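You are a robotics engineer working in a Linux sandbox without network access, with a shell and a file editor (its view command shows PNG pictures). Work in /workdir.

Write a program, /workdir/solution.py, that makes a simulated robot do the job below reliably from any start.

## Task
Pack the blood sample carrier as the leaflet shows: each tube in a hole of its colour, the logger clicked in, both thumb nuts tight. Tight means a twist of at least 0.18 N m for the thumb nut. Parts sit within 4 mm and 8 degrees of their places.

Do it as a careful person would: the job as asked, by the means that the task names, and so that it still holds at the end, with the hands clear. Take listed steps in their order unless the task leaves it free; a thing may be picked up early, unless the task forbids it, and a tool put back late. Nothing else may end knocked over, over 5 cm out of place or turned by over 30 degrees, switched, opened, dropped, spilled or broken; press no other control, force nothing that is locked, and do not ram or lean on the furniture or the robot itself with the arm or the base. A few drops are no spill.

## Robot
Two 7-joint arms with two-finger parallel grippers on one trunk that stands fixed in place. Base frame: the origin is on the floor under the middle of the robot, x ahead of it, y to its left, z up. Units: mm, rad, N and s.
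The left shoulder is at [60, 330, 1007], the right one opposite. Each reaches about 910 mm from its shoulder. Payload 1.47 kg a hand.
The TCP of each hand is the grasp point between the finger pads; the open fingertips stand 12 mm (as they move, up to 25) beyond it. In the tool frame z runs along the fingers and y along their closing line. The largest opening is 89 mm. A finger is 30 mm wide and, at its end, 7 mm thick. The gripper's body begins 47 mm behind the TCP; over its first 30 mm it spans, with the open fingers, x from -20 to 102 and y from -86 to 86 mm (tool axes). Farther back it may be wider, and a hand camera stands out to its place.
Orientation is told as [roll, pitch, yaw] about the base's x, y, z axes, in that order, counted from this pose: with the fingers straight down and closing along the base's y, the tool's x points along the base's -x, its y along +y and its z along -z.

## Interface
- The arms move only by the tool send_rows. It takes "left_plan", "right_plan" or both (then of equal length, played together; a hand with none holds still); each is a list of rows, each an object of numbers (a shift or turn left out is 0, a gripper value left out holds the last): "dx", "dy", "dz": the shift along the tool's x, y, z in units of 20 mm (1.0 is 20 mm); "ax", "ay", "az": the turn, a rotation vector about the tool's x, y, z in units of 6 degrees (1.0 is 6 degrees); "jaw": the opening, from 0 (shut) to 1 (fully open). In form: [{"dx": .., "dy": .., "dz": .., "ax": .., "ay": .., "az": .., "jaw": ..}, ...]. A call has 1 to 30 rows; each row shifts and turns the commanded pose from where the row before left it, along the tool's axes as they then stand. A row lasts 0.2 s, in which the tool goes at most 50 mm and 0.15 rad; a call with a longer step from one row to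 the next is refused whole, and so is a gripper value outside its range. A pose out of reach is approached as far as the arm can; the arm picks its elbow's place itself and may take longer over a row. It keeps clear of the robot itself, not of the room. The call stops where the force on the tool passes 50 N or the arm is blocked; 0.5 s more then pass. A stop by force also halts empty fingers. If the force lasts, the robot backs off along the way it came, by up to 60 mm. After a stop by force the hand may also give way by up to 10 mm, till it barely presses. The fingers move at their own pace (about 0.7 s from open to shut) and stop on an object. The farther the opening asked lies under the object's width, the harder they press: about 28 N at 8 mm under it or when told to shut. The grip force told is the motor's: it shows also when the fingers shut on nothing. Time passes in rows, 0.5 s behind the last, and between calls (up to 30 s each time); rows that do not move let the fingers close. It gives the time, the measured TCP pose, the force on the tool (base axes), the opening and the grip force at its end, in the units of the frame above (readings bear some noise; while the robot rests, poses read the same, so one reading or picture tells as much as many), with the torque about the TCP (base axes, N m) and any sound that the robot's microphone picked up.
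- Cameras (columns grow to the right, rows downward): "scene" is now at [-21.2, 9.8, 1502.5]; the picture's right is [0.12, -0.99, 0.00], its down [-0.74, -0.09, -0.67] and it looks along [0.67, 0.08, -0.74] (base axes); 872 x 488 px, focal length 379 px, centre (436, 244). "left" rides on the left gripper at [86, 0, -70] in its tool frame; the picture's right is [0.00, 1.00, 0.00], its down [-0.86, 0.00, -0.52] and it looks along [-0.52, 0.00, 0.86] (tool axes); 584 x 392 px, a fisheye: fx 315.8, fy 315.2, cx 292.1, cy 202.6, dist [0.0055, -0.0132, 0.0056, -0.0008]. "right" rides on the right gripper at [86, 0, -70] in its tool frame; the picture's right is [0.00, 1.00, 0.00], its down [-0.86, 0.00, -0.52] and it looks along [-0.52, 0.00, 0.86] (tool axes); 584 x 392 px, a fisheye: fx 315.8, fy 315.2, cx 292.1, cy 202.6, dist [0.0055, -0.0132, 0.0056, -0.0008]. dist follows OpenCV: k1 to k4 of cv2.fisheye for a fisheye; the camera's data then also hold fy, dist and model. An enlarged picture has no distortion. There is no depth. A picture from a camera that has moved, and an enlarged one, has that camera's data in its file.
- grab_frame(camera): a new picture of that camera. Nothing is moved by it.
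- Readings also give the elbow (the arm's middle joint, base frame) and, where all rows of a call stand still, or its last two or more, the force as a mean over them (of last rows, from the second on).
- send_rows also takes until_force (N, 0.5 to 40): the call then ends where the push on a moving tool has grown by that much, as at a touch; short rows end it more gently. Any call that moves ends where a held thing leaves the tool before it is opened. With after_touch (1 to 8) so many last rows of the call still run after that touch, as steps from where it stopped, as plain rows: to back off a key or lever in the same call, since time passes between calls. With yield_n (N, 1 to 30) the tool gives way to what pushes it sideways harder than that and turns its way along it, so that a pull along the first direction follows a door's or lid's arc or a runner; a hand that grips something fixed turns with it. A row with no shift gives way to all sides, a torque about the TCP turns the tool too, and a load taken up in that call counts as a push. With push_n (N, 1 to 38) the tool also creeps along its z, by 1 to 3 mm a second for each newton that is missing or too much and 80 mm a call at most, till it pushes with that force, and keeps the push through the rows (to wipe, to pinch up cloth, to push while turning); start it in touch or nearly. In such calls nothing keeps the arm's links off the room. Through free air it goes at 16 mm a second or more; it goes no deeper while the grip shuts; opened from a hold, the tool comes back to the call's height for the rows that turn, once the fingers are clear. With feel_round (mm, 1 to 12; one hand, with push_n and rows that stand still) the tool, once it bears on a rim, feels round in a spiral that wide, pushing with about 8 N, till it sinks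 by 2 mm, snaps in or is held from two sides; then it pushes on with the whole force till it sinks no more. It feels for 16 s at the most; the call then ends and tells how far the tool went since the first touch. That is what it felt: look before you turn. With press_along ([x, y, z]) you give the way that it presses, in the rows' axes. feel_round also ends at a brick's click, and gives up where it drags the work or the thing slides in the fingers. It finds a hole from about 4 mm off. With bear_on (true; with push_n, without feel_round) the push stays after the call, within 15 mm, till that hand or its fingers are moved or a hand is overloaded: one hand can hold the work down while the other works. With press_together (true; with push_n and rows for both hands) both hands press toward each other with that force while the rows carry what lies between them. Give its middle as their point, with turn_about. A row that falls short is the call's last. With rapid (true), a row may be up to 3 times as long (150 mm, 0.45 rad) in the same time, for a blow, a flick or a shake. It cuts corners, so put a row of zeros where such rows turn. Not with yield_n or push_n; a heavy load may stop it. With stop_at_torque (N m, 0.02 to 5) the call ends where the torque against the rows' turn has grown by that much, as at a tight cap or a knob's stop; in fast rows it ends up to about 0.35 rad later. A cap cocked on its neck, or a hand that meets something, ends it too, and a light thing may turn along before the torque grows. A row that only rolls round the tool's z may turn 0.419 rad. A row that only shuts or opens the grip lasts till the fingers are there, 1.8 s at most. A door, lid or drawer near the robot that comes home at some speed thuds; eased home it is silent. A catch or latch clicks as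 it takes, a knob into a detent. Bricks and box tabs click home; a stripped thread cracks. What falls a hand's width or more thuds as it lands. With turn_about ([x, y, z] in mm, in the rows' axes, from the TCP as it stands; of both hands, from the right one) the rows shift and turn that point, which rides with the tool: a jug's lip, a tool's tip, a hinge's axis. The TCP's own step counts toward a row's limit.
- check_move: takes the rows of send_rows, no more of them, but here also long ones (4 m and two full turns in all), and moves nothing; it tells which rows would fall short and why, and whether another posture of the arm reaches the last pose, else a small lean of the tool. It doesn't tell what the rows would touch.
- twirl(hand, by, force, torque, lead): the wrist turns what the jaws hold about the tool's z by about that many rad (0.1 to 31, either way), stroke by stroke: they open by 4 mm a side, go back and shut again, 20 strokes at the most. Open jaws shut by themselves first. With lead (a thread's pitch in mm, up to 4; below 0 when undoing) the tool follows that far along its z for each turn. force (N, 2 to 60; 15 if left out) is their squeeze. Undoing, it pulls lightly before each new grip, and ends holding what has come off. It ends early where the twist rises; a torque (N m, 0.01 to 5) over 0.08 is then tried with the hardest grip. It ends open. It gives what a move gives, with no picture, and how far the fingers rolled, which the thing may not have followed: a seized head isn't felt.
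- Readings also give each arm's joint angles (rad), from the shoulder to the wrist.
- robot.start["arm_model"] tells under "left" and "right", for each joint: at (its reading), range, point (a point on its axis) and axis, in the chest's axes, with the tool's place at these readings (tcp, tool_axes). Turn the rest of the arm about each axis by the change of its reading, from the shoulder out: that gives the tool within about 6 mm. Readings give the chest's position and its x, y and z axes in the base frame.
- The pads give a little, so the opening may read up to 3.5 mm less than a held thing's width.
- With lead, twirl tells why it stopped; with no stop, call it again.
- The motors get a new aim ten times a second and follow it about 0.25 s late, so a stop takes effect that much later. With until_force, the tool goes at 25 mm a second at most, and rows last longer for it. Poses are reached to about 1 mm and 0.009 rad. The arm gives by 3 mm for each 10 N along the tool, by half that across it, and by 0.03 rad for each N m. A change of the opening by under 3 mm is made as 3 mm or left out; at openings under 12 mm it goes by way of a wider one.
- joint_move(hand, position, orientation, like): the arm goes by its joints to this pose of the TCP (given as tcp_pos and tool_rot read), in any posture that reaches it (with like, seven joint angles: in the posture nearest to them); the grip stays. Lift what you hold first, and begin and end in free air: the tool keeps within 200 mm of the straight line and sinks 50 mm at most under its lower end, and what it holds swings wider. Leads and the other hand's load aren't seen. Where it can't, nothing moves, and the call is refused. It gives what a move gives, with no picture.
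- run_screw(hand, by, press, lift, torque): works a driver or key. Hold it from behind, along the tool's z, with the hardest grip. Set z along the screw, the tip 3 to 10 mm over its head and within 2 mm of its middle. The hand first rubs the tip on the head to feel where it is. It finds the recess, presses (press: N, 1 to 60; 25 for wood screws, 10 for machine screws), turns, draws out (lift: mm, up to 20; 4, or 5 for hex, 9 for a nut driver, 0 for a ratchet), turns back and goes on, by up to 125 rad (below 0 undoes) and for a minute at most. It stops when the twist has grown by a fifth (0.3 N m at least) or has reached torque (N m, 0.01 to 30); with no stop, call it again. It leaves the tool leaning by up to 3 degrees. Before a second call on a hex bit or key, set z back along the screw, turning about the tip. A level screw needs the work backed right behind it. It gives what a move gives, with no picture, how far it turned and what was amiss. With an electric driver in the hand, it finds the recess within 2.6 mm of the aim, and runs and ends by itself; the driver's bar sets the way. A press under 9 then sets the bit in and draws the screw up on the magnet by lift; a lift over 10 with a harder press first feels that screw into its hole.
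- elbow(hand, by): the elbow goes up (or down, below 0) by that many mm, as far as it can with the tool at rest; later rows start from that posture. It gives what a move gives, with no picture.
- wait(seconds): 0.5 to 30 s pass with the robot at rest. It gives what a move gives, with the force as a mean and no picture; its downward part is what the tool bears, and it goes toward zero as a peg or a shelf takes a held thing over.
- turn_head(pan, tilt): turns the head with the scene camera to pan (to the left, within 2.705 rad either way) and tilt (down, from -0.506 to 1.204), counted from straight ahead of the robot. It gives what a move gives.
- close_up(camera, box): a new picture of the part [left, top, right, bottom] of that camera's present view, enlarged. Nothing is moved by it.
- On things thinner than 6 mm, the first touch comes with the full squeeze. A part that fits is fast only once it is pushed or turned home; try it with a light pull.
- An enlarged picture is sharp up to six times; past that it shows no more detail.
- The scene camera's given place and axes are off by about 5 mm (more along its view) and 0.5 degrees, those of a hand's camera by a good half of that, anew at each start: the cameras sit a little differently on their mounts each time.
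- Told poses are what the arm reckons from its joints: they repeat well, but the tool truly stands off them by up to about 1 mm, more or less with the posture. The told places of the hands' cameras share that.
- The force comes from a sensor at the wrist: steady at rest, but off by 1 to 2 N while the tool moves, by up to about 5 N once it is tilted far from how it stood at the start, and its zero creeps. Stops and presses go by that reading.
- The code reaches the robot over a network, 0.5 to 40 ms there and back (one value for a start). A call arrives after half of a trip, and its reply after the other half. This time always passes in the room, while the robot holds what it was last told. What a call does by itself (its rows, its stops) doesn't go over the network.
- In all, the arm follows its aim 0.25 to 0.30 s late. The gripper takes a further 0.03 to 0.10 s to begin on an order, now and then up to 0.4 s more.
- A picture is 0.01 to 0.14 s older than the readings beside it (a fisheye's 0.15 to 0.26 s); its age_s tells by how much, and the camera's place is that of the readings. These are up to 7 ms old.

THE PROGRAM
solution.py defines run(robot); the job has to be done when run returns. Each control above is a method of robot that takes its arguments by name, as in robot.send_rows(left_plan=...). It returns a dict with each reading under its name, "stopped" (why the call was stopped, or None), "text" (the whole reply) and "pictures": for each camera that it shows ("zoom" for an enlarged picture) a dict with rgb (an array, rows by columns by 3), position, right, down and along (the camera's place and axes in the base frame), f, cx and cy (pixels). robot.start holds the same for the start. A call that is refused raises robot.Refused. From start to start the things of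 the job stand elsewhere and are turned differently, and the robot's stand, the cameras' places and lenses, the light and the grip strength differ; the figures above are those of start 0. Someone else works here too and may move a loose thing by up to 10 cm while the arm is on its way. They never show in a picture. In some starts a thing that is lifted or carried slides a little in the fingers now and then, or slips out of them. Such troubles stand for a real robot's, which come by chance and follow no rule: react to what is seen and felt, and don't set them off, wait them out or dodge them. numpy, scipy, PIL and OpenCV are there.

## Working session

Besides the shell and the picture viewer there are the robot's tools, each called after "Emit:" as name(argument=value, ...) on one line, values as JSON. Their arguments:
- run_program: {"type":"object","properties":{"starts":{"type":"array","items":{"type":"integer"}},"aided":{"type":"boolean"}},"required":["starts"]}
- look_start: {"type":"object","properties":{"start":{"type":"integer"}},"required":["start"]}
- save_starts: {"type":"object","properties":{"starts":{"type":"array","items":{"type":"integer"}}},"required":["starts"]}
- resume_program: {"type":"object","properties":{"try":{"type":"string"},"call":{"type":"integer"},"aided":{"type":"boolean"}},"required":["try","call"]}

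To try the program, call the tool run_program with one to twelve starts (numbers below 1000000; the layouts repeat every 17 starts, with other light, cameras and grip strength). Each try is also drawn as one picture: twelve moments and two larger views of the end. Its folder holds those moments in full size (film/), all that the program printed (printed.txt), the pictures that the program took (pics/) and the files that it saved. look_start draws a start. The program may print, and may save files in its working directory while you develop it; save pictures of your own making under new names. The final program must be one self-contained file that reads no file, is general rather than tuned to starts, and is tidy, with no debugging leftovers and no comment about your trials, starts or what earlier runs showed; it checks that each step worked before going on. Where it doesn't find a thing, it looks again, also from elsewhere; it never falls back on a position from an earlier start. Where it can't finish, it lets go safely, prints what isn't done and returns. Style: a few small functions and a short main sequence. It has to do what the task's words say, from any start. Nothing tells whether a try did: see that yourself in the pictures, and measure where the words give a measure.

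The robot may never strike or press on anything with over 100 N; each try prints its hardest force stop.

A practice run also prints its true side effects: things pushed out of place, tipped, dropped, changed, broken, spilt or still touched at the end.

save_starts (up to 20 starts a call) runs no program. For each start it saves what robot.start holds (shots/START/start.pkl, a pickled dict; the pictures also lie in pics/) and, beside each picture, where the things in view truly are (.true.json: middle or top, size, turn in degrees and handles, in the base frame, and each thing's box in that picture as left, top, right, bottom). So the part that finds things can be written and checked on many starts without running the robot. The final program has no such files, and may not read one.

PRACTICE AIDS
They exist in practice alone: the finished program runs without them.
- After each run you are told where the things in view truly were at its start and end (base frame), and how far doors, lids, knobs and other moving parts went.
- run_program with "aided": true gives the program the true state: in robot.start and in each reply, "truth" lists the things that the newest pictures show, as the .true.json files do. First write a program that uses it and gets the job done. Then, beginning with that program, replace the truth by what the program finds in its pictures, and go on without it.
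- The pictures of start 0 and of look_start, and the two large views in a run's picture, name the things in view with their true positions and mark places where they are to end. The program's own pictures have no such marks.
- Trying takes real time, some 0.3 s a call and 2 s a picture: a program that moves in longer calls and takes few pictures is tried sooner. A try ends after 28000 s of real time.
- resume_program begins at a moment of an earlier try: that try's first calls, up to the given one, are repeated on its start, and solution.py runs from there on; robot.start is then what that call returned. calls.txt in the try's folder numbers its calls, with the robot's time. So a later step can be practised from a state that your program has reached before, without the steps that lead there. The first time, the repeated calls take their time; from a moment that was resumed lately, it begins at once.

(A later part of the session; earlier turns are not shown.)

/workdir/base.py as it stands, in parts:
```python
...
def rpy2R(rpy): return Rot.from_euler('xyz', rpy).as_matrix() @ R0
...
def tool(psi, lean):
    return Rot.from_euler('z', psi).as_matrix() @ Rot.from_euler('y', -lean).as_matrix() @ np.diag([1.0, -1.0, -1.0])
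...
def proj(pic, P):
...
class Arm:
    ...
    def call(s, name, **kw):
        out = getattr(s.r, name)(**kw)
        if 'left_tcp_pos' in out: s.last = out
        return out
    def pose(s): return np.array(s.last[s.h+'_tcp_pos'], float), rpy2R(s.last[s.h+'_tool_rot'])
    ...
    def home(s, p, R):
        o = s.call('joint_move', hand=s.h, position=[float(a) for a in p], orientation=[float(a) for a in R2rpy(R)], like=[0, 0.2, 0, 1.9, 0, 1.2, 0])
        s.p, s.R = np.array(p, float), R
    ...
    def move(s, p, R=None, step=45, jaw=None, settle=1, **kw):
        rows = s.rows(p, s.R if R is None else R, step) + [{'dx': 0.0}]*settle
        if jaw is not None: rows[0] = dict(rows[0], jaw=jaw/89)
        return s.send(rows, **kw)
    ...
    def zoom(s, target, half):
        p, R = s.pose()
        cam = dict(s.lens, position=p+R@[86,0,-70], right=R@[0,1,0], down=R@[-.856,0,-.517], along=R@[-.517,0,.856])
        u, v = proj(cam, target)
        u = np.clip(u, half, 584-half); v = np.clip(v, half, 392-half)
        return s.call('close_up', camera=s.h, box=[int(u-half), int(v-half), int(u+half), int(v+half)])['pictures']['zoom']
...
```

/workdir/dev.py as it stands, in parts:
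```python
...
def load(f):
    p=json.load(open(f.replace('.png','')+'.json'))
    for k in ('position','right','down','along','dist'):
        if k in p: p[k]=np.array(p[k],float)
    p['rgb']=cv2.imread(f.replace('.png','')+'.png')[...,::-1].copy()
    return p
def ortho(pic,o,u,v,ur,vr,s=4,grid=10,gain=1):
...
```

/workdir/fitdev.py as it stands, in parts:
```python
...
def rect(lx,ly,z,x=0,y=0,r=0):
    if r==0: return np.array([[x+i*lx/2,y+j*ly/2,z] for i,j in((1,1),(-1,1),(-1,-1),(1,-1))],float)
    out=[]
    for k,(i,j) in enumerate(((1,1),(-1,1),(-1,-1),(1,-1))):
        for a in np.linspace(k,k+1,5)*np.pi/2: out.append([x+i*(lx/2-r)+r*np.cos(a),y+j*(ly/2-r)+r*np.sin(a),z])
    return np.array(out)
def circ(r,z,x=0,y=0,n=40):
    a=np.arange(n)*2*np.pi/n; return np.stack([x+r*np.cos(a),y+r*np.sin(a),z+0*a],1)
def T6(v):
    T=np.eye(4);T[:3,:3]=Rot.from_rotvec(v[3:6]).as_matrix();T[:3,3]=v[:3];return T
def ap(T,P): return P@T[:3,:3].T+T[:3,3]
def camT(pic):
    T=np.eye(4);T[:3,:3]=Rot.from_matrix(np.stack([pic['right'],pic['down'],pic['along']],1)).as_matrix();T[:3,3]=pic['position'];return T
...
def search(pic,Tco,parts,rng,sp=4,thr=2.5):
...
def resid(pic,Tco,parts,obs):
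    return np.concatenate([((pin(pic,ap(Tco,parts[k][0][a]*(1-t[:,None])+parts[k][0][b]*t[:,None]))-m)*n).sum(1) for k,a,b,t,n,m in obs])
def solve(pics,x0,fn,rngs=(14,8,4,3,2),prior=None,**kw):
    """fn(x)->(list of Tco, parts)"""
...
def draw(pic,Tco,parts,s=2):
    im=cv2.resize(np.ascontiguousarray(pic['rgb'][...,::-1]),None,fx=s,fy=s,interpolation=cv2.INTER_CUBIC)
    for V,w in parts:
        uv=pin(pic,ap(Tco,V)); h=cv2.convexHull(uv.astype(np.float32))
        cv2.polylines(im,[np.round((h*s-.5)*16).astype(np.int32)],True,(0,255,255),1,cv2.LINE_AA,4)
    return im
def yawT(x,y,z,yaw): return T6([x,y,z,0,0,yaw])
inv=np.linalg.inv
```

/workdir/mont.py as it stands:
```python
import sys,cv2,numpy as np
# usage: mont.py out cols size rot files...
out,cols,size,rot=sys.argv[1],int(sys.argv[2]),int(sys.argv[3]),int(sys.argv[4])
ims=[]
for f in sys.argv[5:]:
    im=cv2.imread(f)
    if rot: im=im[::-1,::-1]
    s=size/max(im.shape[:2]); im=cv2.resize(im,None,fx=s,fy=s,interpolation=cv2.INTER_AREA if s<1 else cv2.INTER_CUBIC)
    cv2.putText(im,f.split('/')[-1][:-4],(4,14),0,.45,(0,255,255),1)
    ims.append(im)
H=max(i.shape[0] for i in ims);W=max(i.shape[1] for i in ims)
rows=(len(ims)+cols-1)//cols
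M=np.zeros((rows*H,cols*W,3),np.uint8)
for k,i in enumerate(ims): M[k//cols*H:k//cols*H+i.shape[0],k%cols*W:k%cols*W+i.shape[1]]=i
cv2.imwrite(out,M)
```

```bash
cd /workdir; d=$(ls -d runs/* | tail -1); head -34 $d/printed.txt | sed 's/F \[.*//; s/array//'; grep skip $d/printed.txt;  cd $d/pics;  python3 /workdir/mont.py /workdir/m.png 8 220 0 *zoom.png
```

```text
(([576., -26., 974.]), 489) 10.2 [576.2, -26.0, 973.6] [-0.004, 0.501, 3.14] 
  wait 11.4 [576.2, -26.0, 973.6] [-0.004, 0.501, 3.14] 
(([576.,  18., 968.]), 441) 15.9 [575.3, 17.5, 968.3] [-0.484, 0.131, 1.211] 
  wait 17.1 [575.4, 17.6, 968.4] [-0.484, 0.131, 1.211] 
(([ 581.,   31., 1053.]), 474) 19.9 [581.5, 31.3, 1052.3] [0.006, 0.497, 2.546] 
  wait 21.2 [581.5, 31.3, 1052.2] [0.006, 0.497, 2.545] 
(([592.,  41., 968.]), 444) 24.0 [591.1, 41.1, 967.6] [0.481, 0.126, -2.407] 
  wait 25.2 [591.2, 41.0, 968.0] [0.483, 0.128, -2.408] 
(([647.,  80., 964.]), 520) 29.0 [646.8, 80.1, 963.4] [0.002, 0.604, 1.745] 
  wait 30.3 [646.6, 80.1, 963.3] [0.002, 0.602, 1.745] 
(([519., -26., 948.]), 395) 33.3 [518.3, -26.9, 948.1] [0.005, 0.797, -3.138] 
  wait 34.5 [518.4, -26.7, 947.8] [0.005, 0.797, -3.138] 
(([631.,  -3., 960.]), 554) 36.5 [630.3, -3.3, 960.2] [0.002, 0.25, 2.543] 
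  wait 37.8 [630.4, -3.3, 960.2] [0.002, 0.25, 2.545] 
(([576., -26., 974.]), 489) 39.6 [576.4, -26.1, 973.5] [0.005, 0.503, -3.138] 
  wait 40.8 [576.7, -26.0, 973.6] [0.005, 0.501, -3.138] 
(([576., -26., 974.]), 457) 46.2 [576.2, -24.8, 973.4] [0.004, 0.499, 3.141] 
  wait 47.5 [576.0, -25.4, 973.4] [0.002, 0.499, 3.141] 
(([576., -70., 968.]), 419) 51.3 [575.7, -69.1, 969.0] [0.487, 0.129, -1.208] 
  wait 52.5 [575.7, -69.0, 969.0] [0.487, 0.129, -1.206] 
(([ 581.,  -83., 1053.]), 454) 55.3 [581.1, -83.1, 1052.2] [-0.004, 0.503, -2.543] 
  wait 56.6 [581.0, -83.0, 1052.1] [-0.004, 0.503, -2.541] 
(([592., -93., 968.]), 424) 59.4 [591.1, -93.2, 968.4] [-0.487, 0.122, 2.41] 
  wait 60.6 [591.1, -93.1, 968.6] [-0.487, 0.124, 2.412] 
(([ 647., -132.,  964.]), 513) 64.4 [646.2, -132.1, 963.3] [-0.003, 0.601, -1.744] 
  wait 65.7 [646.0, -131.8, 963.6] [-0.003, 0.601, -1.744] 
(([519., -26., 948.]), 357) 68.9 [518.1, -25.0, 948.0] [-0.005, 0.8, 3.136] 
  wait 70.1 [518.1, -25.1, 947.9] [-0.003, 0.799, 3.138] 
(([631., -49., 960.]), 532) 72.2 [631.1, -48.3, 959.9] [-0.005, 0.253, -2.546] 
  wait 73.4 [631.1, -48.4, 960.1] [-0.003, 0.253, -2.546] 
(([576., -26., 974.]), 457) 75.2 [576.2, -25.0, 974.7] [-0.004, 0.504, 3.142] 
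  wait 76.4 [576.4, -25.1, 974.6] [-0.002, 0.505, -3.142] 
(([460.,  38., 944.]), 377) 81.6 [460.1, 37.6, 943.7] [0.002, 0.403, 3.142] 
  wait 82.9 [460.0, 37.6, 943.7] [0.002, 0.403, -3.142] 
skip [751.86407584 334.91672372 953.43749084] 645.5148828542921
skip [782.98412121 333.         950.521506  ] 725.8268803511328
skip [751.3037161  331.20905223 953.43749084] 644.9646110489707
```

View /workdir/m.png

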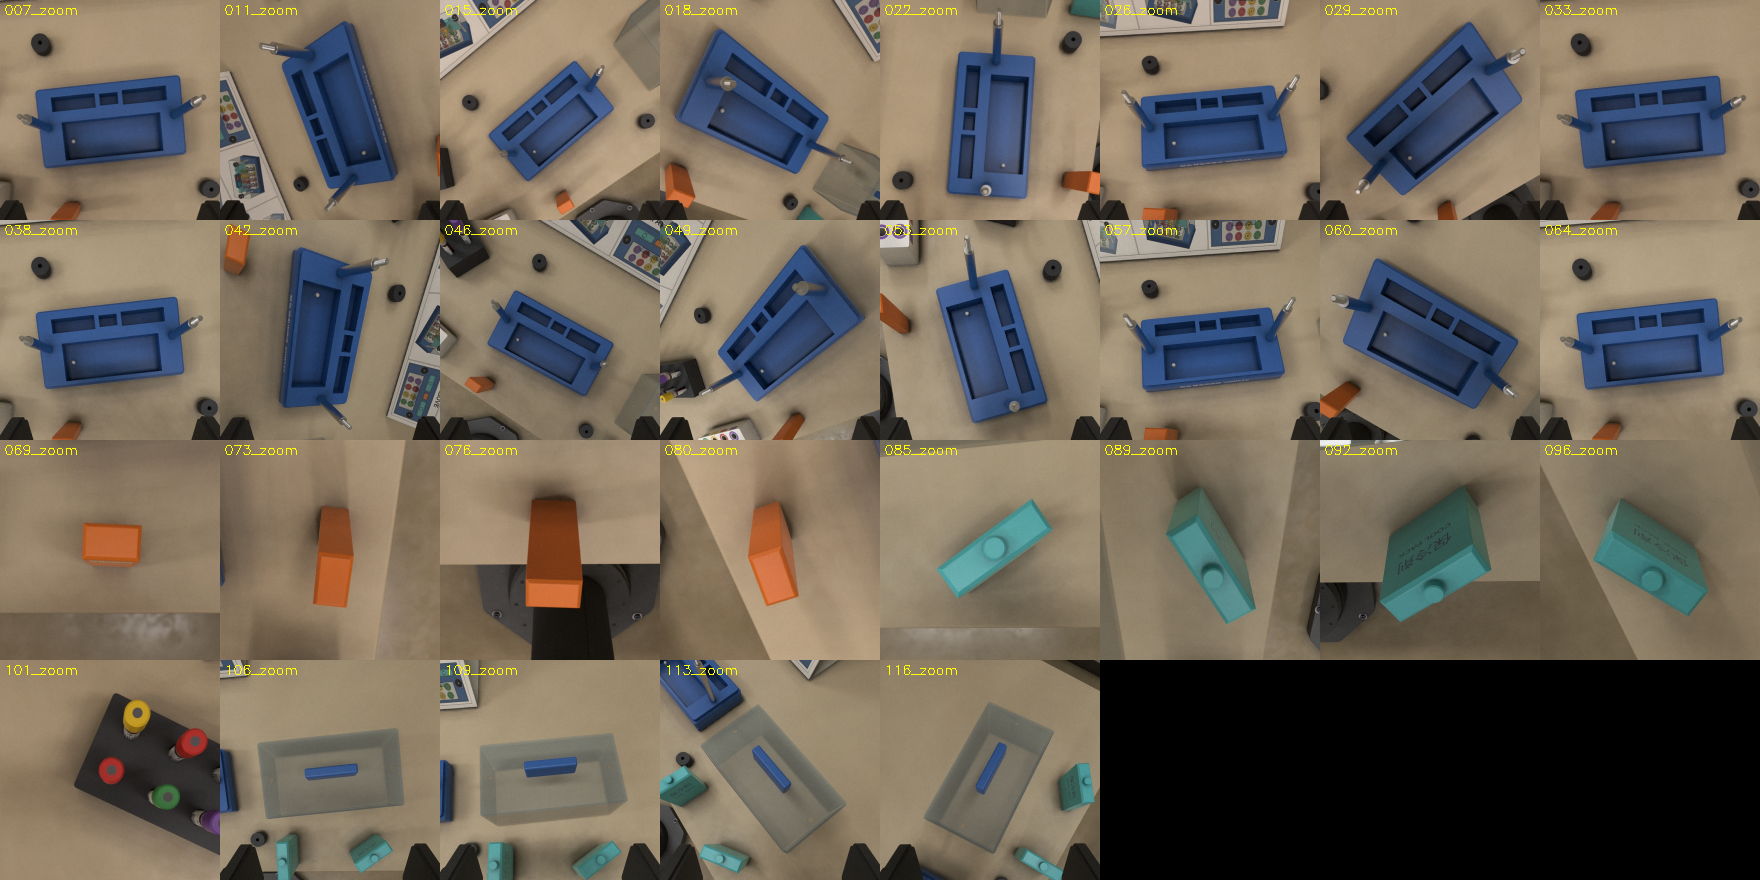

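```bash
cd /workdir; cat > g1.py <<'E'
from fitdev import *
d='runs/007_start4/pics/'
names='007 011 015 018 022 026 029 033 038 042 046 049 053 057 060 064'.split()
N=len(names)
pics=[load(d+n+'_zoom') for n in names]
DARK=(0,-.5,-.5);BLUE=(-1,0,1)
def parts(g):
    zt,px,py,pyc,sx,sy,sxc,syc,lx,ly,zs,ox,oy,ix,iy=g
    return [(rect(px,py,zt,0,pyc),DARK),(rect(sx,sy,zt,sxc,syc),DARK),(rect(sx,sy,zt,-sxc,syc),DARK),(rect(lx,ly,zt,0,syc),DARK),
            (np.vstack([rect(ox,oy,zs,r=6),rect(ix,iy,zt,r=5)]),BLUE)]
g0=np.array([30,148,57.8,-22,65.4,21.4,53,34,27.4,17.4,24,220,120,215,115])
Tw=yawT(665,-26,740,np.radians(-84))
Ts=[inv(camT(p))@Tw for p in pics]
def fn2(y): return [T@T6(y[6*i:6*i+6]) for i,T in enumerate(Ts)],parts(np.r_[y[6*N:]])
y0=np.r_[np.zeros(6*N),g0]
y=solve(pics,y0,fn2,rngs=(14,10,6),prior=lambda y:np.r_[(y[6*N:]-g0)*30,y[:6*N]*np.tile([.3,.3,.3,200,200,200],N)])
y=solve(pics,y,fn2,rngs=(4,3,2),prior=lambda y:np.r_[(y[6*N:]-g0)*[30,0,0,0,0,0,0,0,0,0,0,30,0,1,1],y[:6*N]*np.tile([.1,.1,.1,30,30,30],N)])
print(y[6*N:])
Tf,P=fn2(y)
pickle.dump((pics,Tf),open('carr.pkl','wb'))
O=[search(p,T,P,2) for p,T in zip(pics,Tf)]
for idx in (range(8),range(8,16),[0,1,3],[8,9,11],[0,1,3,5],[8,9,11,13]):
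  def Tx(x,idx): 
    Tw=yawT(x[0],x[1],x[9],x[2])
    return [inv(camT(pics[i])@T6(x[3:9]))@Tw for i in idx]
  x0=np.r_[665,-26,np.radians(-84),np.zeros(6),740]
  r=least_squares(lambda x:np.concatenate([resid(pics[i],T,P,O[i]) for i,T in zip(idx,Tx(x,idx))]),x0,loss='soft_l1',x_scale='jac');x=r.x
  print(list(idx),x[:2],np.degrees(x[2]),x[9],'cam',x[3:6],np.degrees(x[6:9]))
  if len(idx)==8:
   for i,A in zip(idx,Tx(x,idx)):
    D=inv(A)@Tf[i]; print(ap(D,np.array([[0,0,28.]]))[0]-[0,0,28],np.degrees(Rot.from_matrix(D[:3,:3]).as_rotvec()))
E
time python3 g1.py
```

```text
med resid [0.09 0.32 0.09 0.11 0.17 0.34 0.11 0.08 0.07 0.33 0.06 0.11 0.12 0.32 0.09 0.07]
med resid [0.06 0.09 0.06 0.07 0.07 0.08 0.07 0.06 0.05 0.08 0.05 0.06 0.06 0.06 0.06 0.06]
[ 30.   147.67  57.58 -22.    65.36  21.33  53.03  34.01  27.31  17.26  23.61 220.01 120.07 212.34 111.91]
[0, 1, 2, 3, 4, 5, 6, 7] [665.22 -25.28] -84.14390004831769 741.2641355663162 cam [-0.93  0.75 10.1 ] [-0.4  -0.16  0.05]
[ 0.12 -0.09 -0.12] [-0.05  0.02 -0.01]
[-0.01  0.06 -0.1 ] [-0.05  0.03 -0.01]
[-0.05  0.14 -0.55] [-0.13  0.   -0.  ]
[ 0.11 -0.11 -0.03] [0.08 0.12 0.03]
[-0.04 -0.09 -0.03] [-0.03  0.03 -0.02]
[-0.05 -0.13  0.16] [0.15 0.05 0.01]
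[-0.08  0.07  0.21] [-0.01 -0.11  0.01]
[0.   0.21 0.18] [-0.01 -0.01 -0.01]
[8, 9, 10, 11, 12, 13, 14, 15] [664.68 -26.  ] -83.63727423887937 741.1756036157662 cam [-0.83  1.7   5.24] [ 0.06 -0.05 -0.1 ]
[-0.03  0.04 -0.05] [-0.08 -0.    0.01]
[-0.2   0.02  0.03] [-0.04 -0.19 -0.07]
[ 0.11 -0.08 -0.12] [-0.05 -0.03 -0.01]
[-0.08  0.03 -0.16] [ 0.19 -0.08 -0.05]
[-0.09 -0.04  0.26] [ 0.06 -0.02 -0.04]
[-0.2  -0.23 -0.07] [ 0.01 -0.15 -0.  ]
[ 0.27 -0.07  0.18] [-0.1   0.11 -0.01]
[ 0.07  0.38 -0.1 ] [-0.09 -0.02  0.02]
[0, 1, 3] [665.3  -25.42] -84.03569307828475 740.9886145339703 cam [-1.01  0.29 10.18] [-0.45 -0.12 -0.07]
[8, 9, 11] [664.64 -25.83] -84.05696148999286 741.1101250092223 cam [-0.88  1.91  5.27] [ 0.08 -0.15  0.3 ]
[0, 1, 3, 5] [665.14 -25.32] -84.00765267634712 741.3572037573259 cam [-1.    0.24  9.85] [-0.49 -0.12 -0.1 ]
[8, 9, 11, 13] [664.89 -25.69] -84.0216904322726 740.5571878683096 cam [-0.8   1.42  5.78] [ 0.05 -0.16  0.27]
real	0m2.878s
user	0m4.117s
sys	0m0.221s
```

```bash
cd /workdir; cat >> g1.py <<'E'
print('with f')
for idx in (range(8),range(8,16)):
  def res(x):
    return np.concatenate([resid(dict(pics[i],f=pics[i]['f']*(1+x[10])),T,P,O[i]) for i,T in zip(idx,Tx(x,idx))])
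  x0=np.r_[665,-26,np.radians(-84),np.zeros(6),740,0]
  r=least_squares(res,x0,loss='soft_l1',f_scale=.3,x_scale='jac');x=r.x
  print(list(idx),x[:2],np.degrees(x[2]),x[9],'cam',x[3:6],np.degrees(x[6:9]),'f%',x[10]*100,r.cost,np.median(np.abs(r.fun)))
  r=least_squares(lambda x:res(np.r_[x,0]),x0[:10],loss='soft_l1',f_scale=.3,x_scale='jac');print(r.cost)
print([(p['f'],p['cx'],p['cy']) for p in pics[:3]])
for s in range(6):
    d=pickle.load(open(f'shots/{s}/start.pkl','rb'))
    for c,p in d['pictures'].items():
        if c!='scene':
            R=rpy2R(d[c+'_tool_rot']); print(s,c,p['f'],p['fy'],p['cx'],p['cy'],R.T@(p['position']-d[c+'_tcp_pos']),np.degrees(Rot.from_matrix(R.T@camT(p)[:3,:3]).as_euler('xyz')))
E
python3 g1.py | tail -18; python3 mont.py m.png 6 300 0 shots/{0,1,2,3,4,5,6,7,8,9,10,11,12,13,14,15,16}/pics/000_left.png shots/{0,1,2,3,4,5,6,7,8,9,10,11,12}/pics/000_scene.png
```

```text
with f
[0, 1, 2, 3, 4, 5, 6, 7] [665.22 -25.28] -84.14614891294208 741.2892837978981 cam [-0.91  0.66 10.53] [-0.42 -0.17  0.05] f% -0.1709519787625091 124.61922019140357 0.1707005465175854
125.34016323752823
[8, 9, 10, 11, 12, 13, 14, 15] [664.66 -25.99] -83.68284671720473 741.2124170556656 cam [-0.78  1.75  5.37] [ 0.07 -0.07 -0.06] f% -0.05185053217539835 159.6293819621529 0.15436093561839154
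159.68938781890702
[(518.7, 292.0, 433.7), (518.7, 294.6, 434.0), (518.7, 294.6, 434.0)]
0 right 315.8 315.2 292.1 202.6 [ 86.9   0.6 -69.7] [-31.17   0.02  89.94]
0 left 315.8 315.2 292.1 202.6 [ 86.54  -0.66 -68.83] [-31.19  -0.02  90.04]
1 right 315.8 315.2 292.1 202.6 [ 85.4   -0.46 -69.9 ] [-31.11  -0.09  89.98]
1 left 315.8 315.2 292.1 202.6 [ 86.4    0.57 -68.6 ] [-31.1   -0.04  89.98]
2 right 315.8 315.2 292.1 202.6 [ 86.96   0.27 -69.67] [-31.1    0.1   90.02]
2 left 315.8 315.2 292.1 202.6 [ 86.3  -0.7 -69. ] [-31.21   0.07  90.02]
3 right 315.8 315.2 292.1 202.6 [ 86.7    0.27 -69.6 ] [-31.14  -0.06  90.1 ]
3 left 315.8 315.2 292.1 202.6 [ 85.97  -0.77 -69.11] [-31.08  -0.09  90.05]
4 right 315.8 315.2 292.1 202.6 [ 86.6  -0.3 -69.9] [-31.13  -0.05  89.92]
4 left 315.8 315.2 292.1 202.6 [ 85.86  -0.43 -69.37] [-31.06   0.02  89.99]
5 right 315.8 315.2 292.1 202.6 [ 86.4  -0.4 -69.8] [-31.12  -0.04  89.97]
5 left 315.8 315.2 292.1 202.6 [ 85.94   0.1  -69.03] [-31.18  -0.12  89.89]
```

View /workdir/m.png

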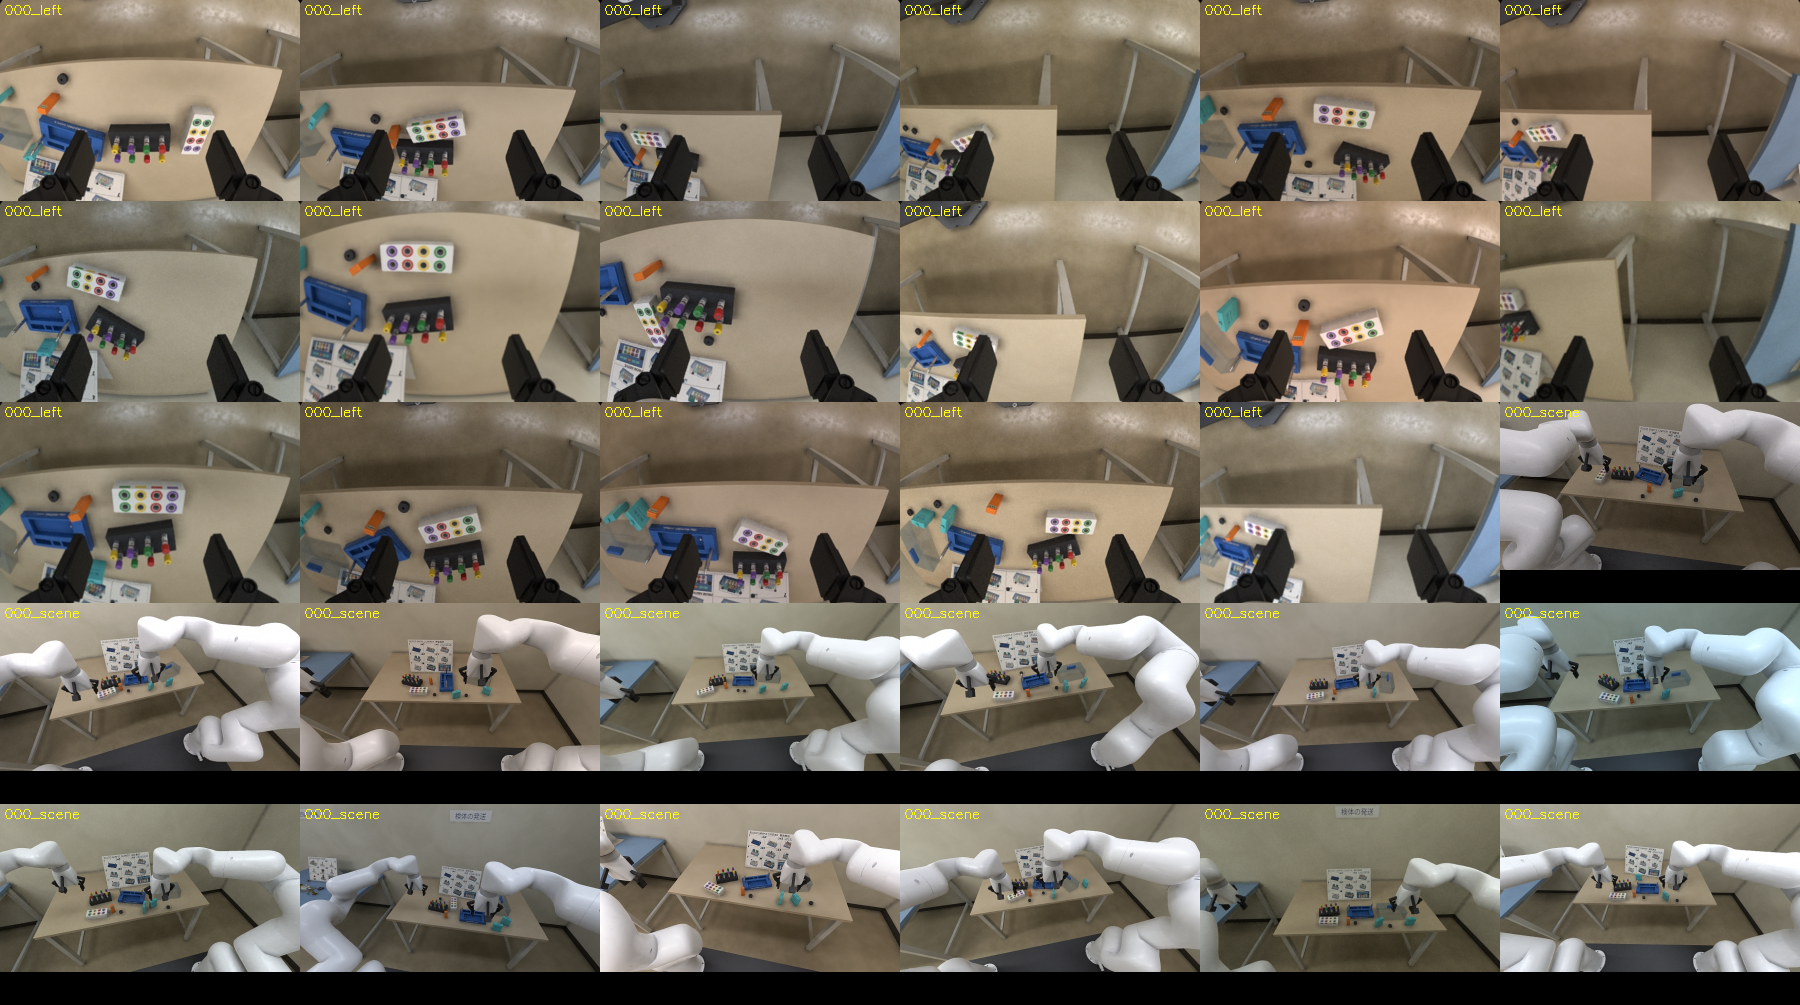

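```bash
cd /workdir; cat > g2.py <<'E'
from fitdev import *
import re,glob
d='runs/007_start4/pics/'
W=[l for l in open('runs/007_start4/printed.txt') if l.startswith('  wait')]
fs=sorted(glob.glob(d+'*zoom.png'))
for l,f in list(zip(W,fs))[:16:1]:
    v=[eval(x) for x in re.findall(r'\[[^\]]*\]',l)[:2]]; p=load(f); R=rpy2R(v[1])
    print(R.T@(p['position']-v[0]),np.degrees(Rot.from_matrix(R.T@camT(p)[:3,:3]).as_euler('xyz')))
CL=T6(np.r_[-0.93,0.75,10.1,np.radians([-0.4,-0.16,0.05])]);CR=T6(np.r_[-0.83,1.7,5.24,np.radians([0.06,-0.05,-0.1])])
def fix(p,C):
    T=camT(p)@C; return dict(p,position=T[:3,3],right=T[:3,0],down=T[:3,1],along=T[:3,2])
def cbox(lx,ly,z0,z1,cb,ct): return np.vstack([rect(lx-2*cb,ly-2*cb,z0),rect(lx,ly,z0+cb),rect(lx,ly,z1-ct),rect(lx-2*ct,ly-2*ct,z1)])
ims=[]
def go(names,C,pose,g0,parts,pw,rngs=(12,6,3,2)):
    pics=[fix(load(d+n+'_zoom'),C) for n in names.split()]
    fn=lambda x:([inv(camT(p))@yawT(*x[:4]) for p in pics],parts(x[4:]))
    x0=np.r_[pose[:3],np.radians(pose[3]),g0]
    x=solve(pics,x0,fn,rngs=rngs,prior=lambda x:(x-x0)*np.r_[0,0,pw[0],0,pw[1:]],thr=1.5)
    print(x[:3],np.degrees(x[3]),x[4:]); Ts,P=fn(x)
    for p,T in list(zip(pics,Ts))[-2:]: ims.append(draw(p,T,P,1))
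    return pics,x
go('069 073 076 080',CL,[527,38,740,-93],[26,16,84,1,1.5],lambda g:[(cbox(g[0],g[1],0,g[2],g[3],g[4]),(1,0,-1))],[1,0,0,0,.5,.5])
go('085 089 092 096',CR,[543,-398,740,125],[64,20,82,1.5,1.5],lambda g:[(cbox(g[0],g[1],0,g[2],g[3],g[4]),(-1,.5,.5))],[1,0,0,0,.5,.5])
pics,x=go('106 109 113 116',CR,[676,-331,740,95],[70,14,93,113,220,120,93],lambda g:[(np.vstack([rect(g[0],g[1],g[2],r=2.5),rect(g[0],g[1],g[3]-1.5,r=2.5),rect(g[0]-3,g[1]-3,g[3],r=1)]),(-1,0,1)),(np.vstack([rect(g[4],g[5],0,r=3),rect(g[4],g[5],g[6],r=3)]),(-1,0,.5))],[1,0,0,0,0,0,0,0])
cv2.imwrite('m.png',np.vstack([np.hstack(ims[:3]),np.hstack(ims[3:])]))
a=x[3];u=[np.cos(a),np.sin(a),0];v=[-u[1],u[0],0]
A=np.vstack([ortho(pics[i],[x[0],x[1],x[2]+x[10]],u,v,(-120,120),(-15,15),7,grid=5) for i in (0,3)])
cp,Tf=pickle.load(open('carr.pkl','rb'))
B=[]
for i,sx in((5,1),(13,-1),(1,1),(4,-1)):
    T=inv(Tf[i]); q=dict(cp[i],position=T[:3,3],right=T[:3,0],down=T[:3,1],along=T[:3,2])
    w=q['position']-[96*sx,0,0];w[2]=0;w/=np.linalg.norm(w)
    B.append(ortho(q,[96*sx,0,0],[-w[1],w[0],0],[0,0,1],(-21,21),(90,135),10,grid=5))
cv2.imwrite('m2.png',np.vstack([A,np.hstack(B)]))
E
python3 g2.py
```

```text
[ 86.27   0.36 -69.05] [-31.12  -0.04  89.97]
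[ 86.11   0.09 -69.05] [-31.15   0.03  89.99]
[ 86.15  -0.04 -68.97] [-31.12  -0.06  89.96]
[ 86.5    0.01 -68.94] [-31.21  -0.02  89.98]
[ 85.74  -0.23 -69.45] [-31.11  -0.03  89.91]
[ 86.09   0.08 -69.15] [-31.15  -0.    90.01]
[ 86.61  -0.33 -68.81] [-31.2    0.03  90.02]
[ 86.33   0.1  -69.36] [-31.11   0.01  90.  ]
[ 85.85   0.42 -70.17] [-31.12   0.03  89.98]
[ 85.92  -0.6  -70.09] [-31.11   0.01  90.03]
[ 85.71  -0.01 -70.17] [-31.17   0.06  90.  ]
[ 86.38   0.63 -70.03] [-31.18   0.03  90.  ]
[ 85.98  -0.22 -69.94] [-31.16  -0.09  89.98]
[ 86.03   0.45 -70.32] [-31.18  -0.04  90.  ]
[ 85.77   0.31 -70.16] [-31.16  -0.03  90.  ]
[ 86.14   0.34 -69.84] [-31.22  -0.03  89.94]
med resid [0.26 0.5  0.15 0.23]
[528.13  38.59 740.08] -92.5410669771075 [25.88 15.73 83.89  1.33  1.5 ]
med resid [0.75 0.14 0.3  0.41]
[ 542.35 -399.3   739.81] 125.78062674147729 [63.82 19.66 80.34  0.75  1.5 ]
med resid [0.31 0.16 0.11 0.28]
[ 675.63 -331.65  739.34] 95.88827277700852 [ 74.99  13.17  87.84 113.44 218.83 119.26  85.93]
```

View /workdir/m.png

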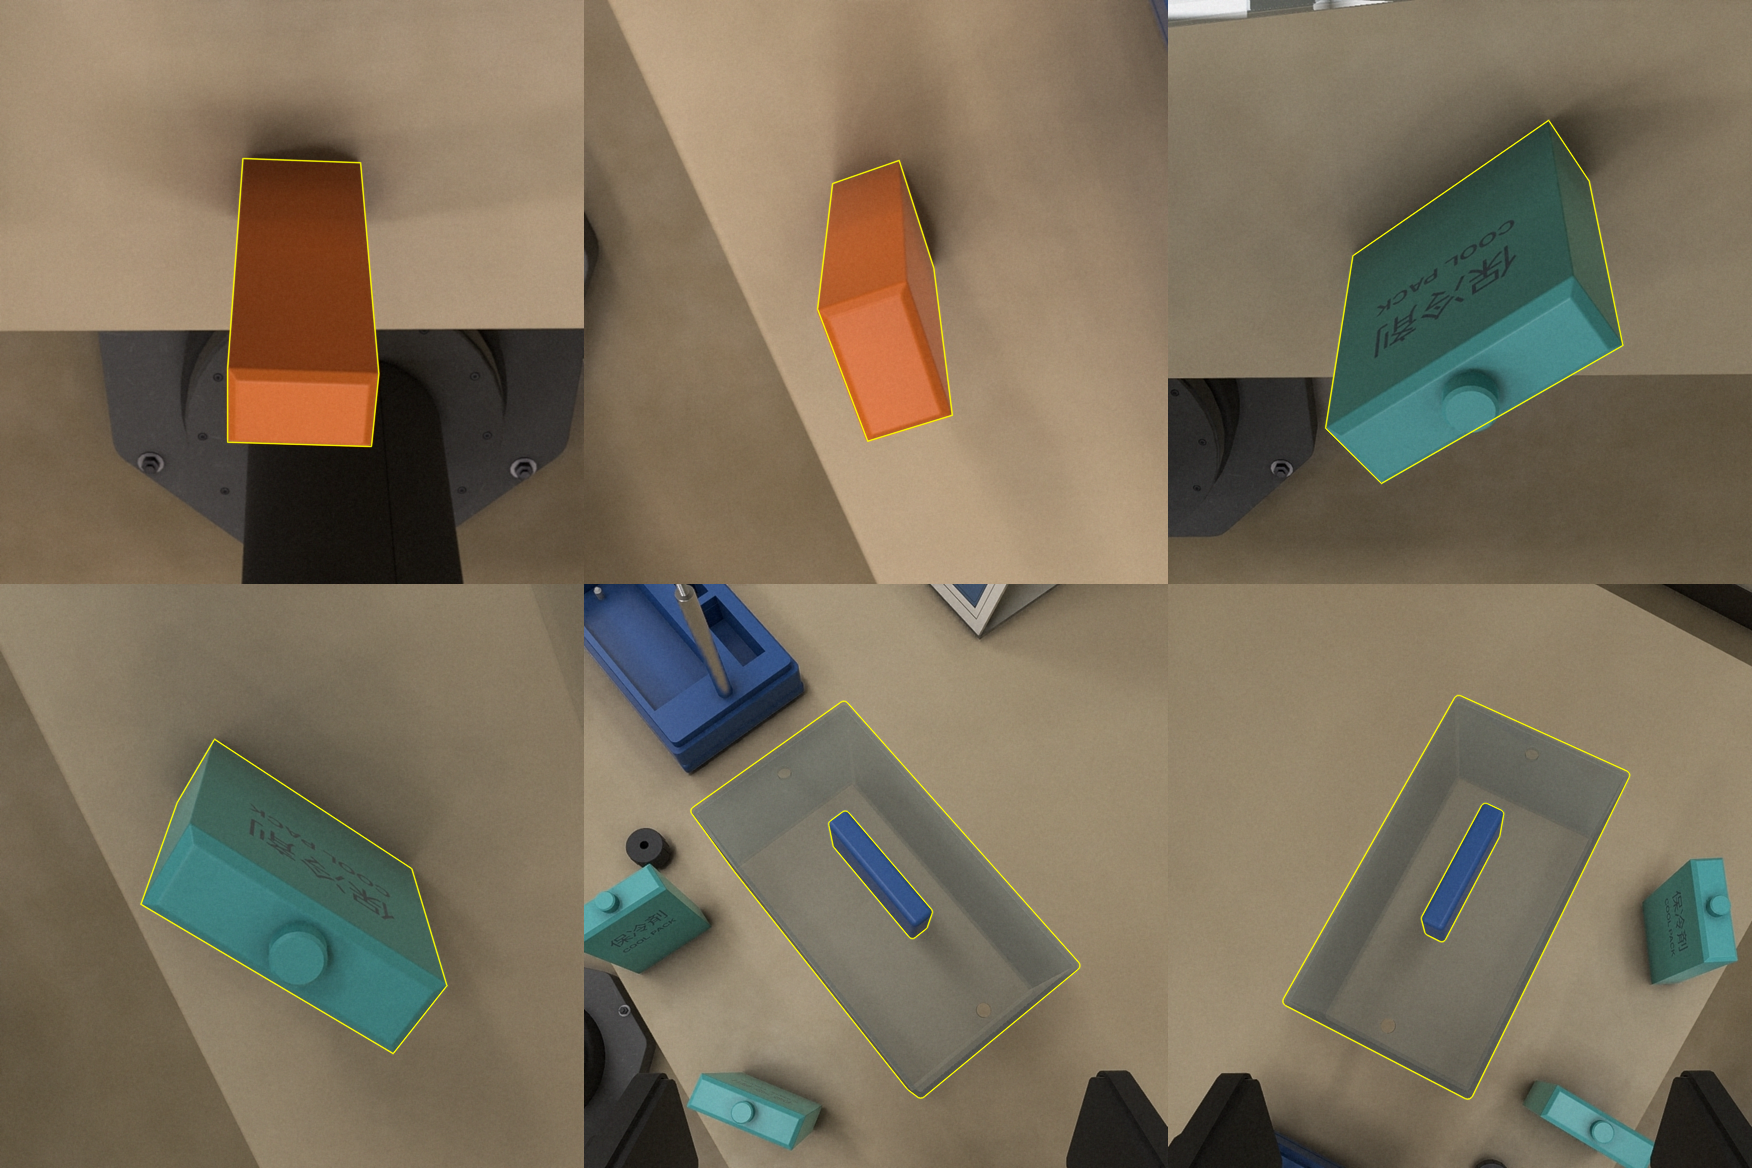

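View /workdir/m2.png

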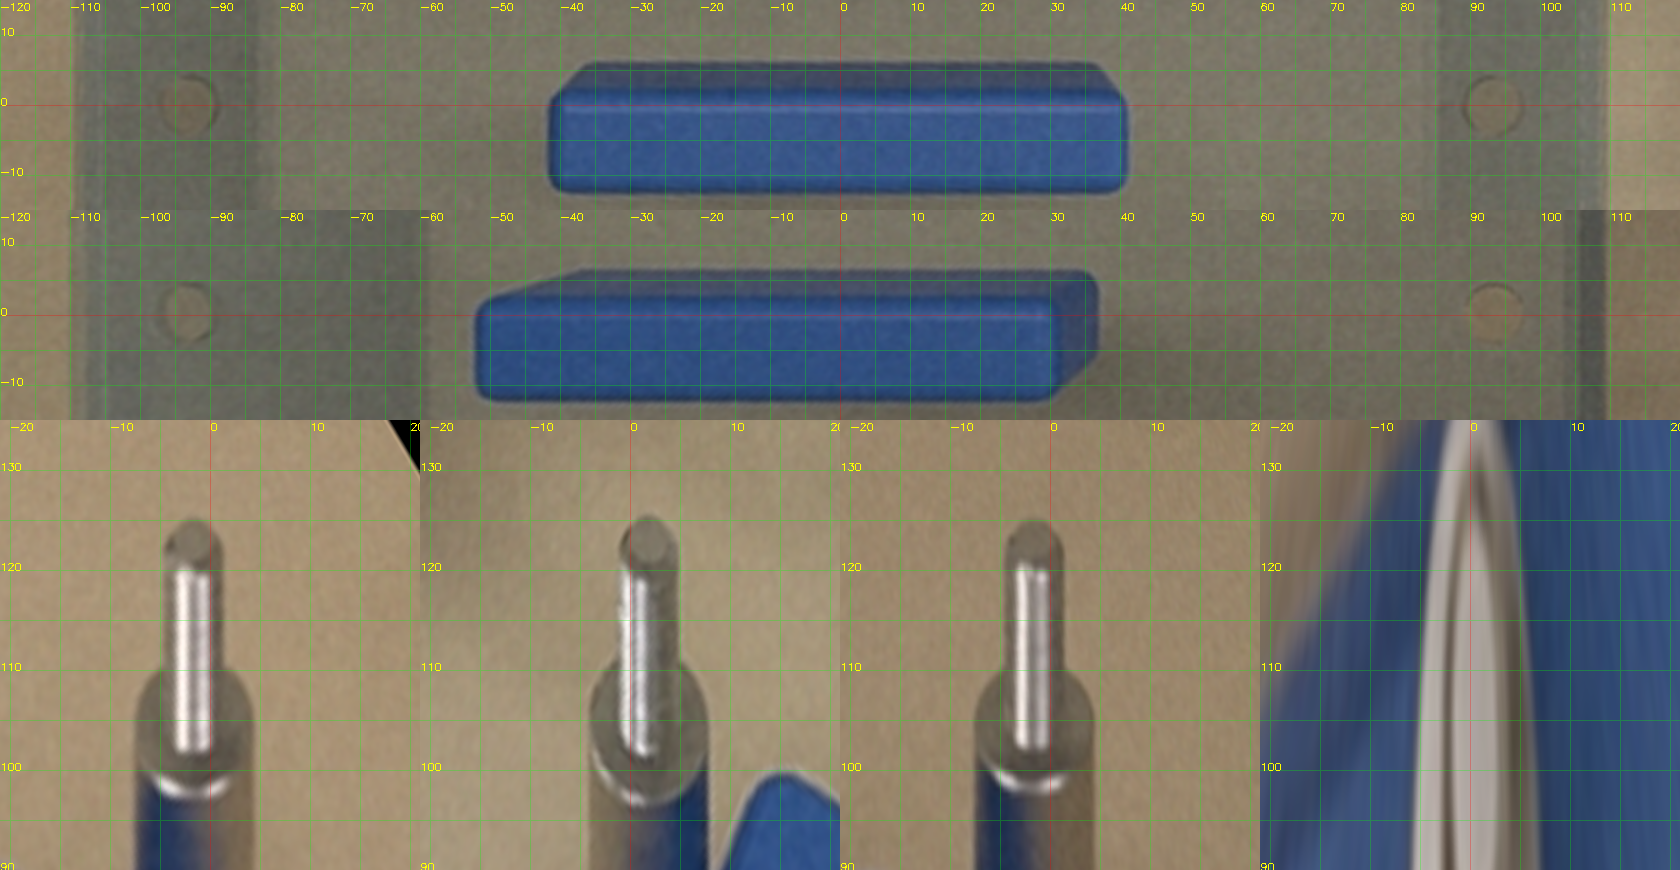

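```bash
cd /workdir; cat > g3.py <<'E'
from fitdev import *
d='runs/004_start0/pics/'
ims=[]
def cam(p,T):
    T=inv(T); return dict(p,position=T[:3,3],right=T[:3,0],down=T[:3,1],along=T[:3,2])
CH=dict(purple=(0,-1,1),red=(1,-1,0),yellow=(.5,.5,-1),green=(-1,1,0))
# tubes
p=load(d+'027_zoom'); T0=inv(camT(p))@yawT(712,327.5,746,np.radians(-89))
lay=[('yellow',-60,19),('red',-20,19),('green',20,19),('purple',60,19),('red',-60,-19),('green',-20,-19),('purple',20,-19),('yellow',60,-19)]
def parts(g): return [(np.vstack([circ(g[0],g[1],x,y),circ(g[0],83,x,y),circ(g[0]-1,84,x,y)]),CH[c]) for c,x,y in lay]+[(circ(g[2],84+g[3],x,y),tuple(-a for a in CH[c])) for c,x,y in lay]
fn=lambda x:([T0@T6(x[:6])],parts(x[6:]))
x0=np.r_[np.zeros(6),8,66,3,0]
x=solve([p],x0,fn,rngs=(14,8,4,2),prior=lambda x:(x-x0)*[.1,.1,.1,100,100,100,0,0,0,0]);print('tube',x)
Ts,P=fn(x); ims.append(draw(p,Ts[0],P,1)); q=cam(p,Ts[0])
A=ortho(q,[-20,-19,0],[1,0,0],[0,0,1],(-30,30),(-10,107),5); B=ortho(q,[0,0,30],[1,0,0],[0,1,0],(-97,97),(-50,47),3)
# rack
ps=[load(d+'024_zoom'),load(d+'020_zoom')]; T0=[inv(camT(p))@yawT(687,485,740,np.radians(174)) for p in ps]
def parts(g): return [(circ(g[2],42,(i-1.5)*g[0],j*g[1]/2),CH[c]) for i,c in enumerate(CH) for j in(-1,1)]+[(circ(g[3],42,(i-1.5)*g[0],j*g[1]/2),tuple(-a for a in CH[c])) for i,c in enumerate(CH) for j in(-1,1)]+[(np.vstack([rect(146,56,42,r=3)]),(0,0,1))]
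fn=lambda x:([T0[0]@T6(x[:6]),T0[1]@T6(x[6:12])],parts(x[12:]))
x0=np.r_[np.zeros(12),32,28,12,8]
x=solve(ps,x0,fn,rngs=(16,10,4,2),prior=lambda x:(x-x0)*([.1,.1,.1,100,100,100]*2+[0]*4));print('rack',x[12:])
Ts,P=fn(x); ims.append(draw(ps[0],Ts[0],P,1)); C=ortho(cam(ps[0],Ts[0]),[0,-28,0],[1,0,0],[0,0,1],(-97,97),(-20,77),3)
# logger
p=load(d+'030_zoom'); T0=inv(camT(p))@yawT(578,92,740,np.radians(-103))
def cbox(lx,ly,z0,z1,cb,ct): return np.vstack([rect(lx-2*cb,ly-2*cb,z0),rect(lx,ly,z0+cb),rect(lx,ly,z1-ct),rect(lx-2*ct,ly-2*ct,z1)])
fn=lambda x:([T0@T6(x)],[(cbox(26,16,0,84,1.5,1.5),(1,0,-1))])
x=solve([p],np.zeros(6),fn,rngs=(24,14,6,2),prior=lambda x:x*[.1,.1,.1,300,300,30]); Ts,P=fn(x)
D=ortho(cam(p,Ts[0]),[0,-8,0],[1,0,0],[0,0,1],(-28,28),(-10,107),5)
cv2.imwrite('m.png',np.hstack([ims[0],ims[1],A[:584]]));cv2.imwrite('m2.png',np.hstack([np.vstack([B,C]),D[:582]]))
cv2.imwrite('m.png',np.vstack([cv2.imread('m.png'),np.pad(cv2.imread('m2.png'),((0,0),(0,1468-862),(0,0)))]))
E
python3 g3.py
```

```text
med resid [0.12]
tube [ 1.27 -1.15 -1.26 -0.   -0.01  0.    8.06 65.61  3.11  0.43]
med resid [0.15 0.1 ]
rack [32.01 27.97 11.88  7.87]
med resid [0.09]
```

View /workdir/m.png

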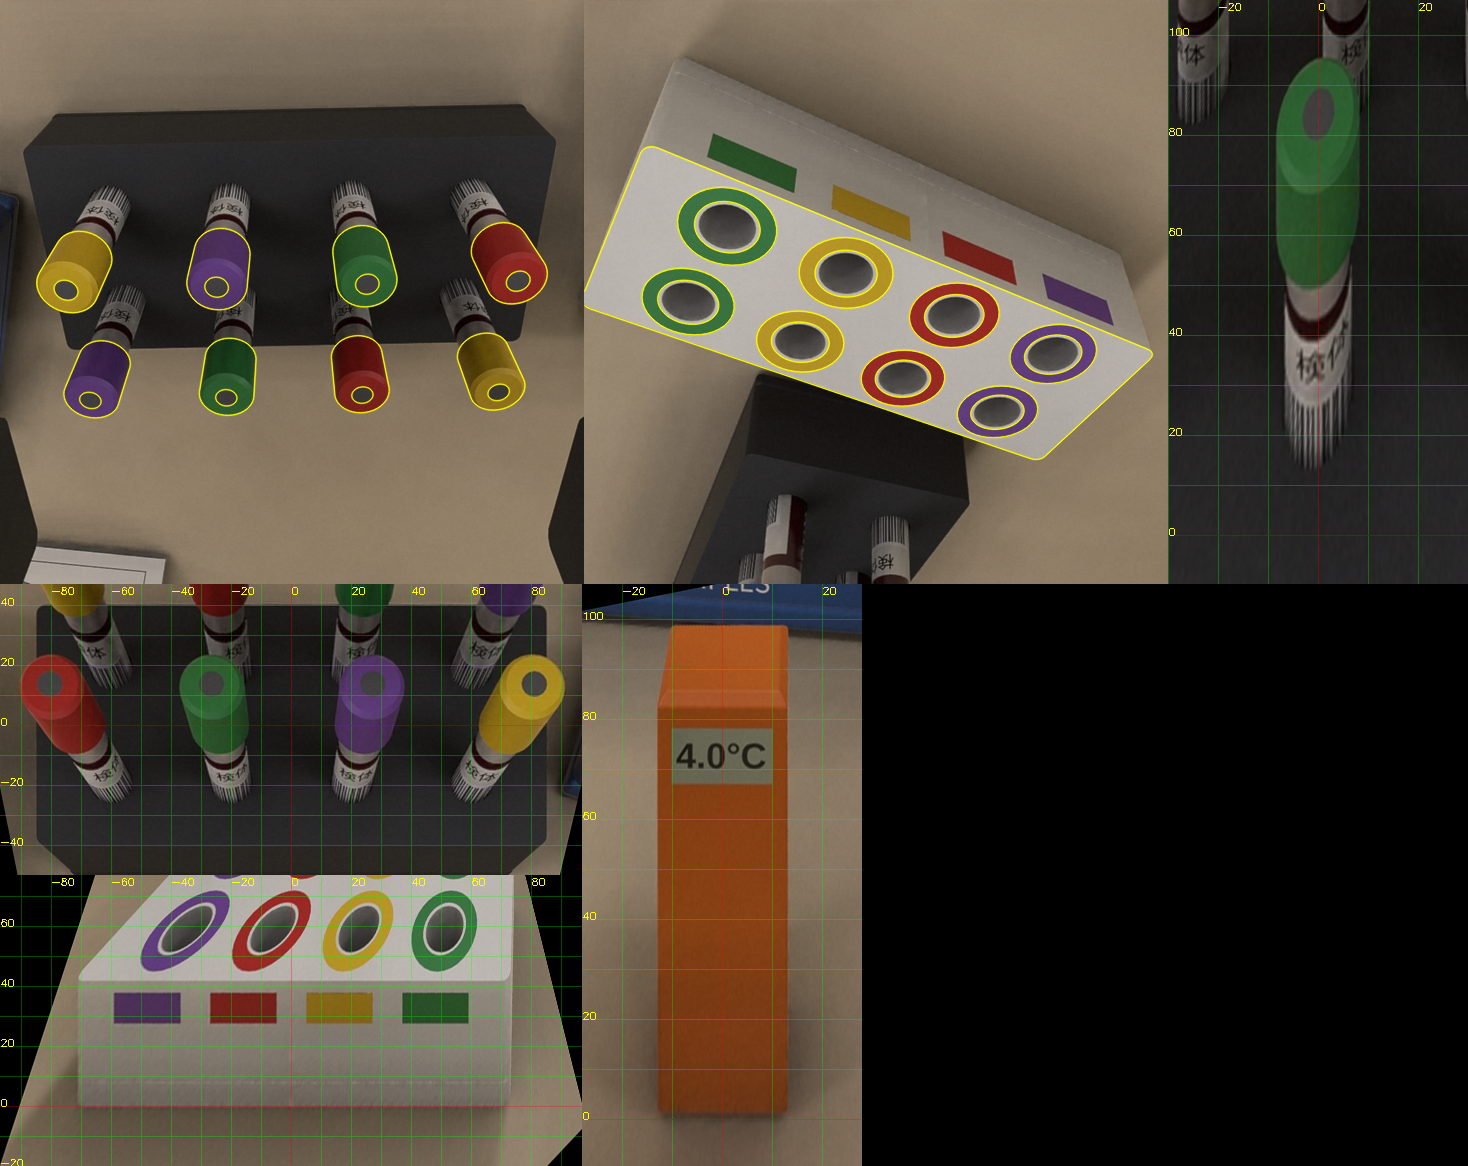

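```bash
cd /workdir; cat base.py > solution.py; cat >> solution.py <<'E'
def run(robot):
    L, R = Arm(robot, 'left'), Arm(robot, 'right')
    for a, s in ((L, 1), (R, -1)):
        a.move([420, 430*s, 1100], a.R, settle=0)
        a.home([480, 430*s, 1120], tool(0, .36))
    for a, s in ((L, 1), (R, -1)):
        for y in (400, 135):
            a.move([590, y*s, 1160], tool(0, .36), settle=3)
            o = a.call('close_up', camera=a.h, box=[142, 0, 442, 300])
        a.move([480, 430*s, 1120], settle=0)
    L.call('turn_head', pan=0.0, tilt=0.75)
    o = L.call('grab_frame', camera='scene'); p = o['pictures']['scene']
    uv = proj(p, [[600, 380, 740], [600, -380, 740], [950, 0, 980], [480, 0, 740]])
    L.call('close_up', camera='scene', box=[int(uv[0,0]), int(uv[2,1]), int(uv[1,0]), int(uv[3,1])])
E
```

```text
(no output)
```

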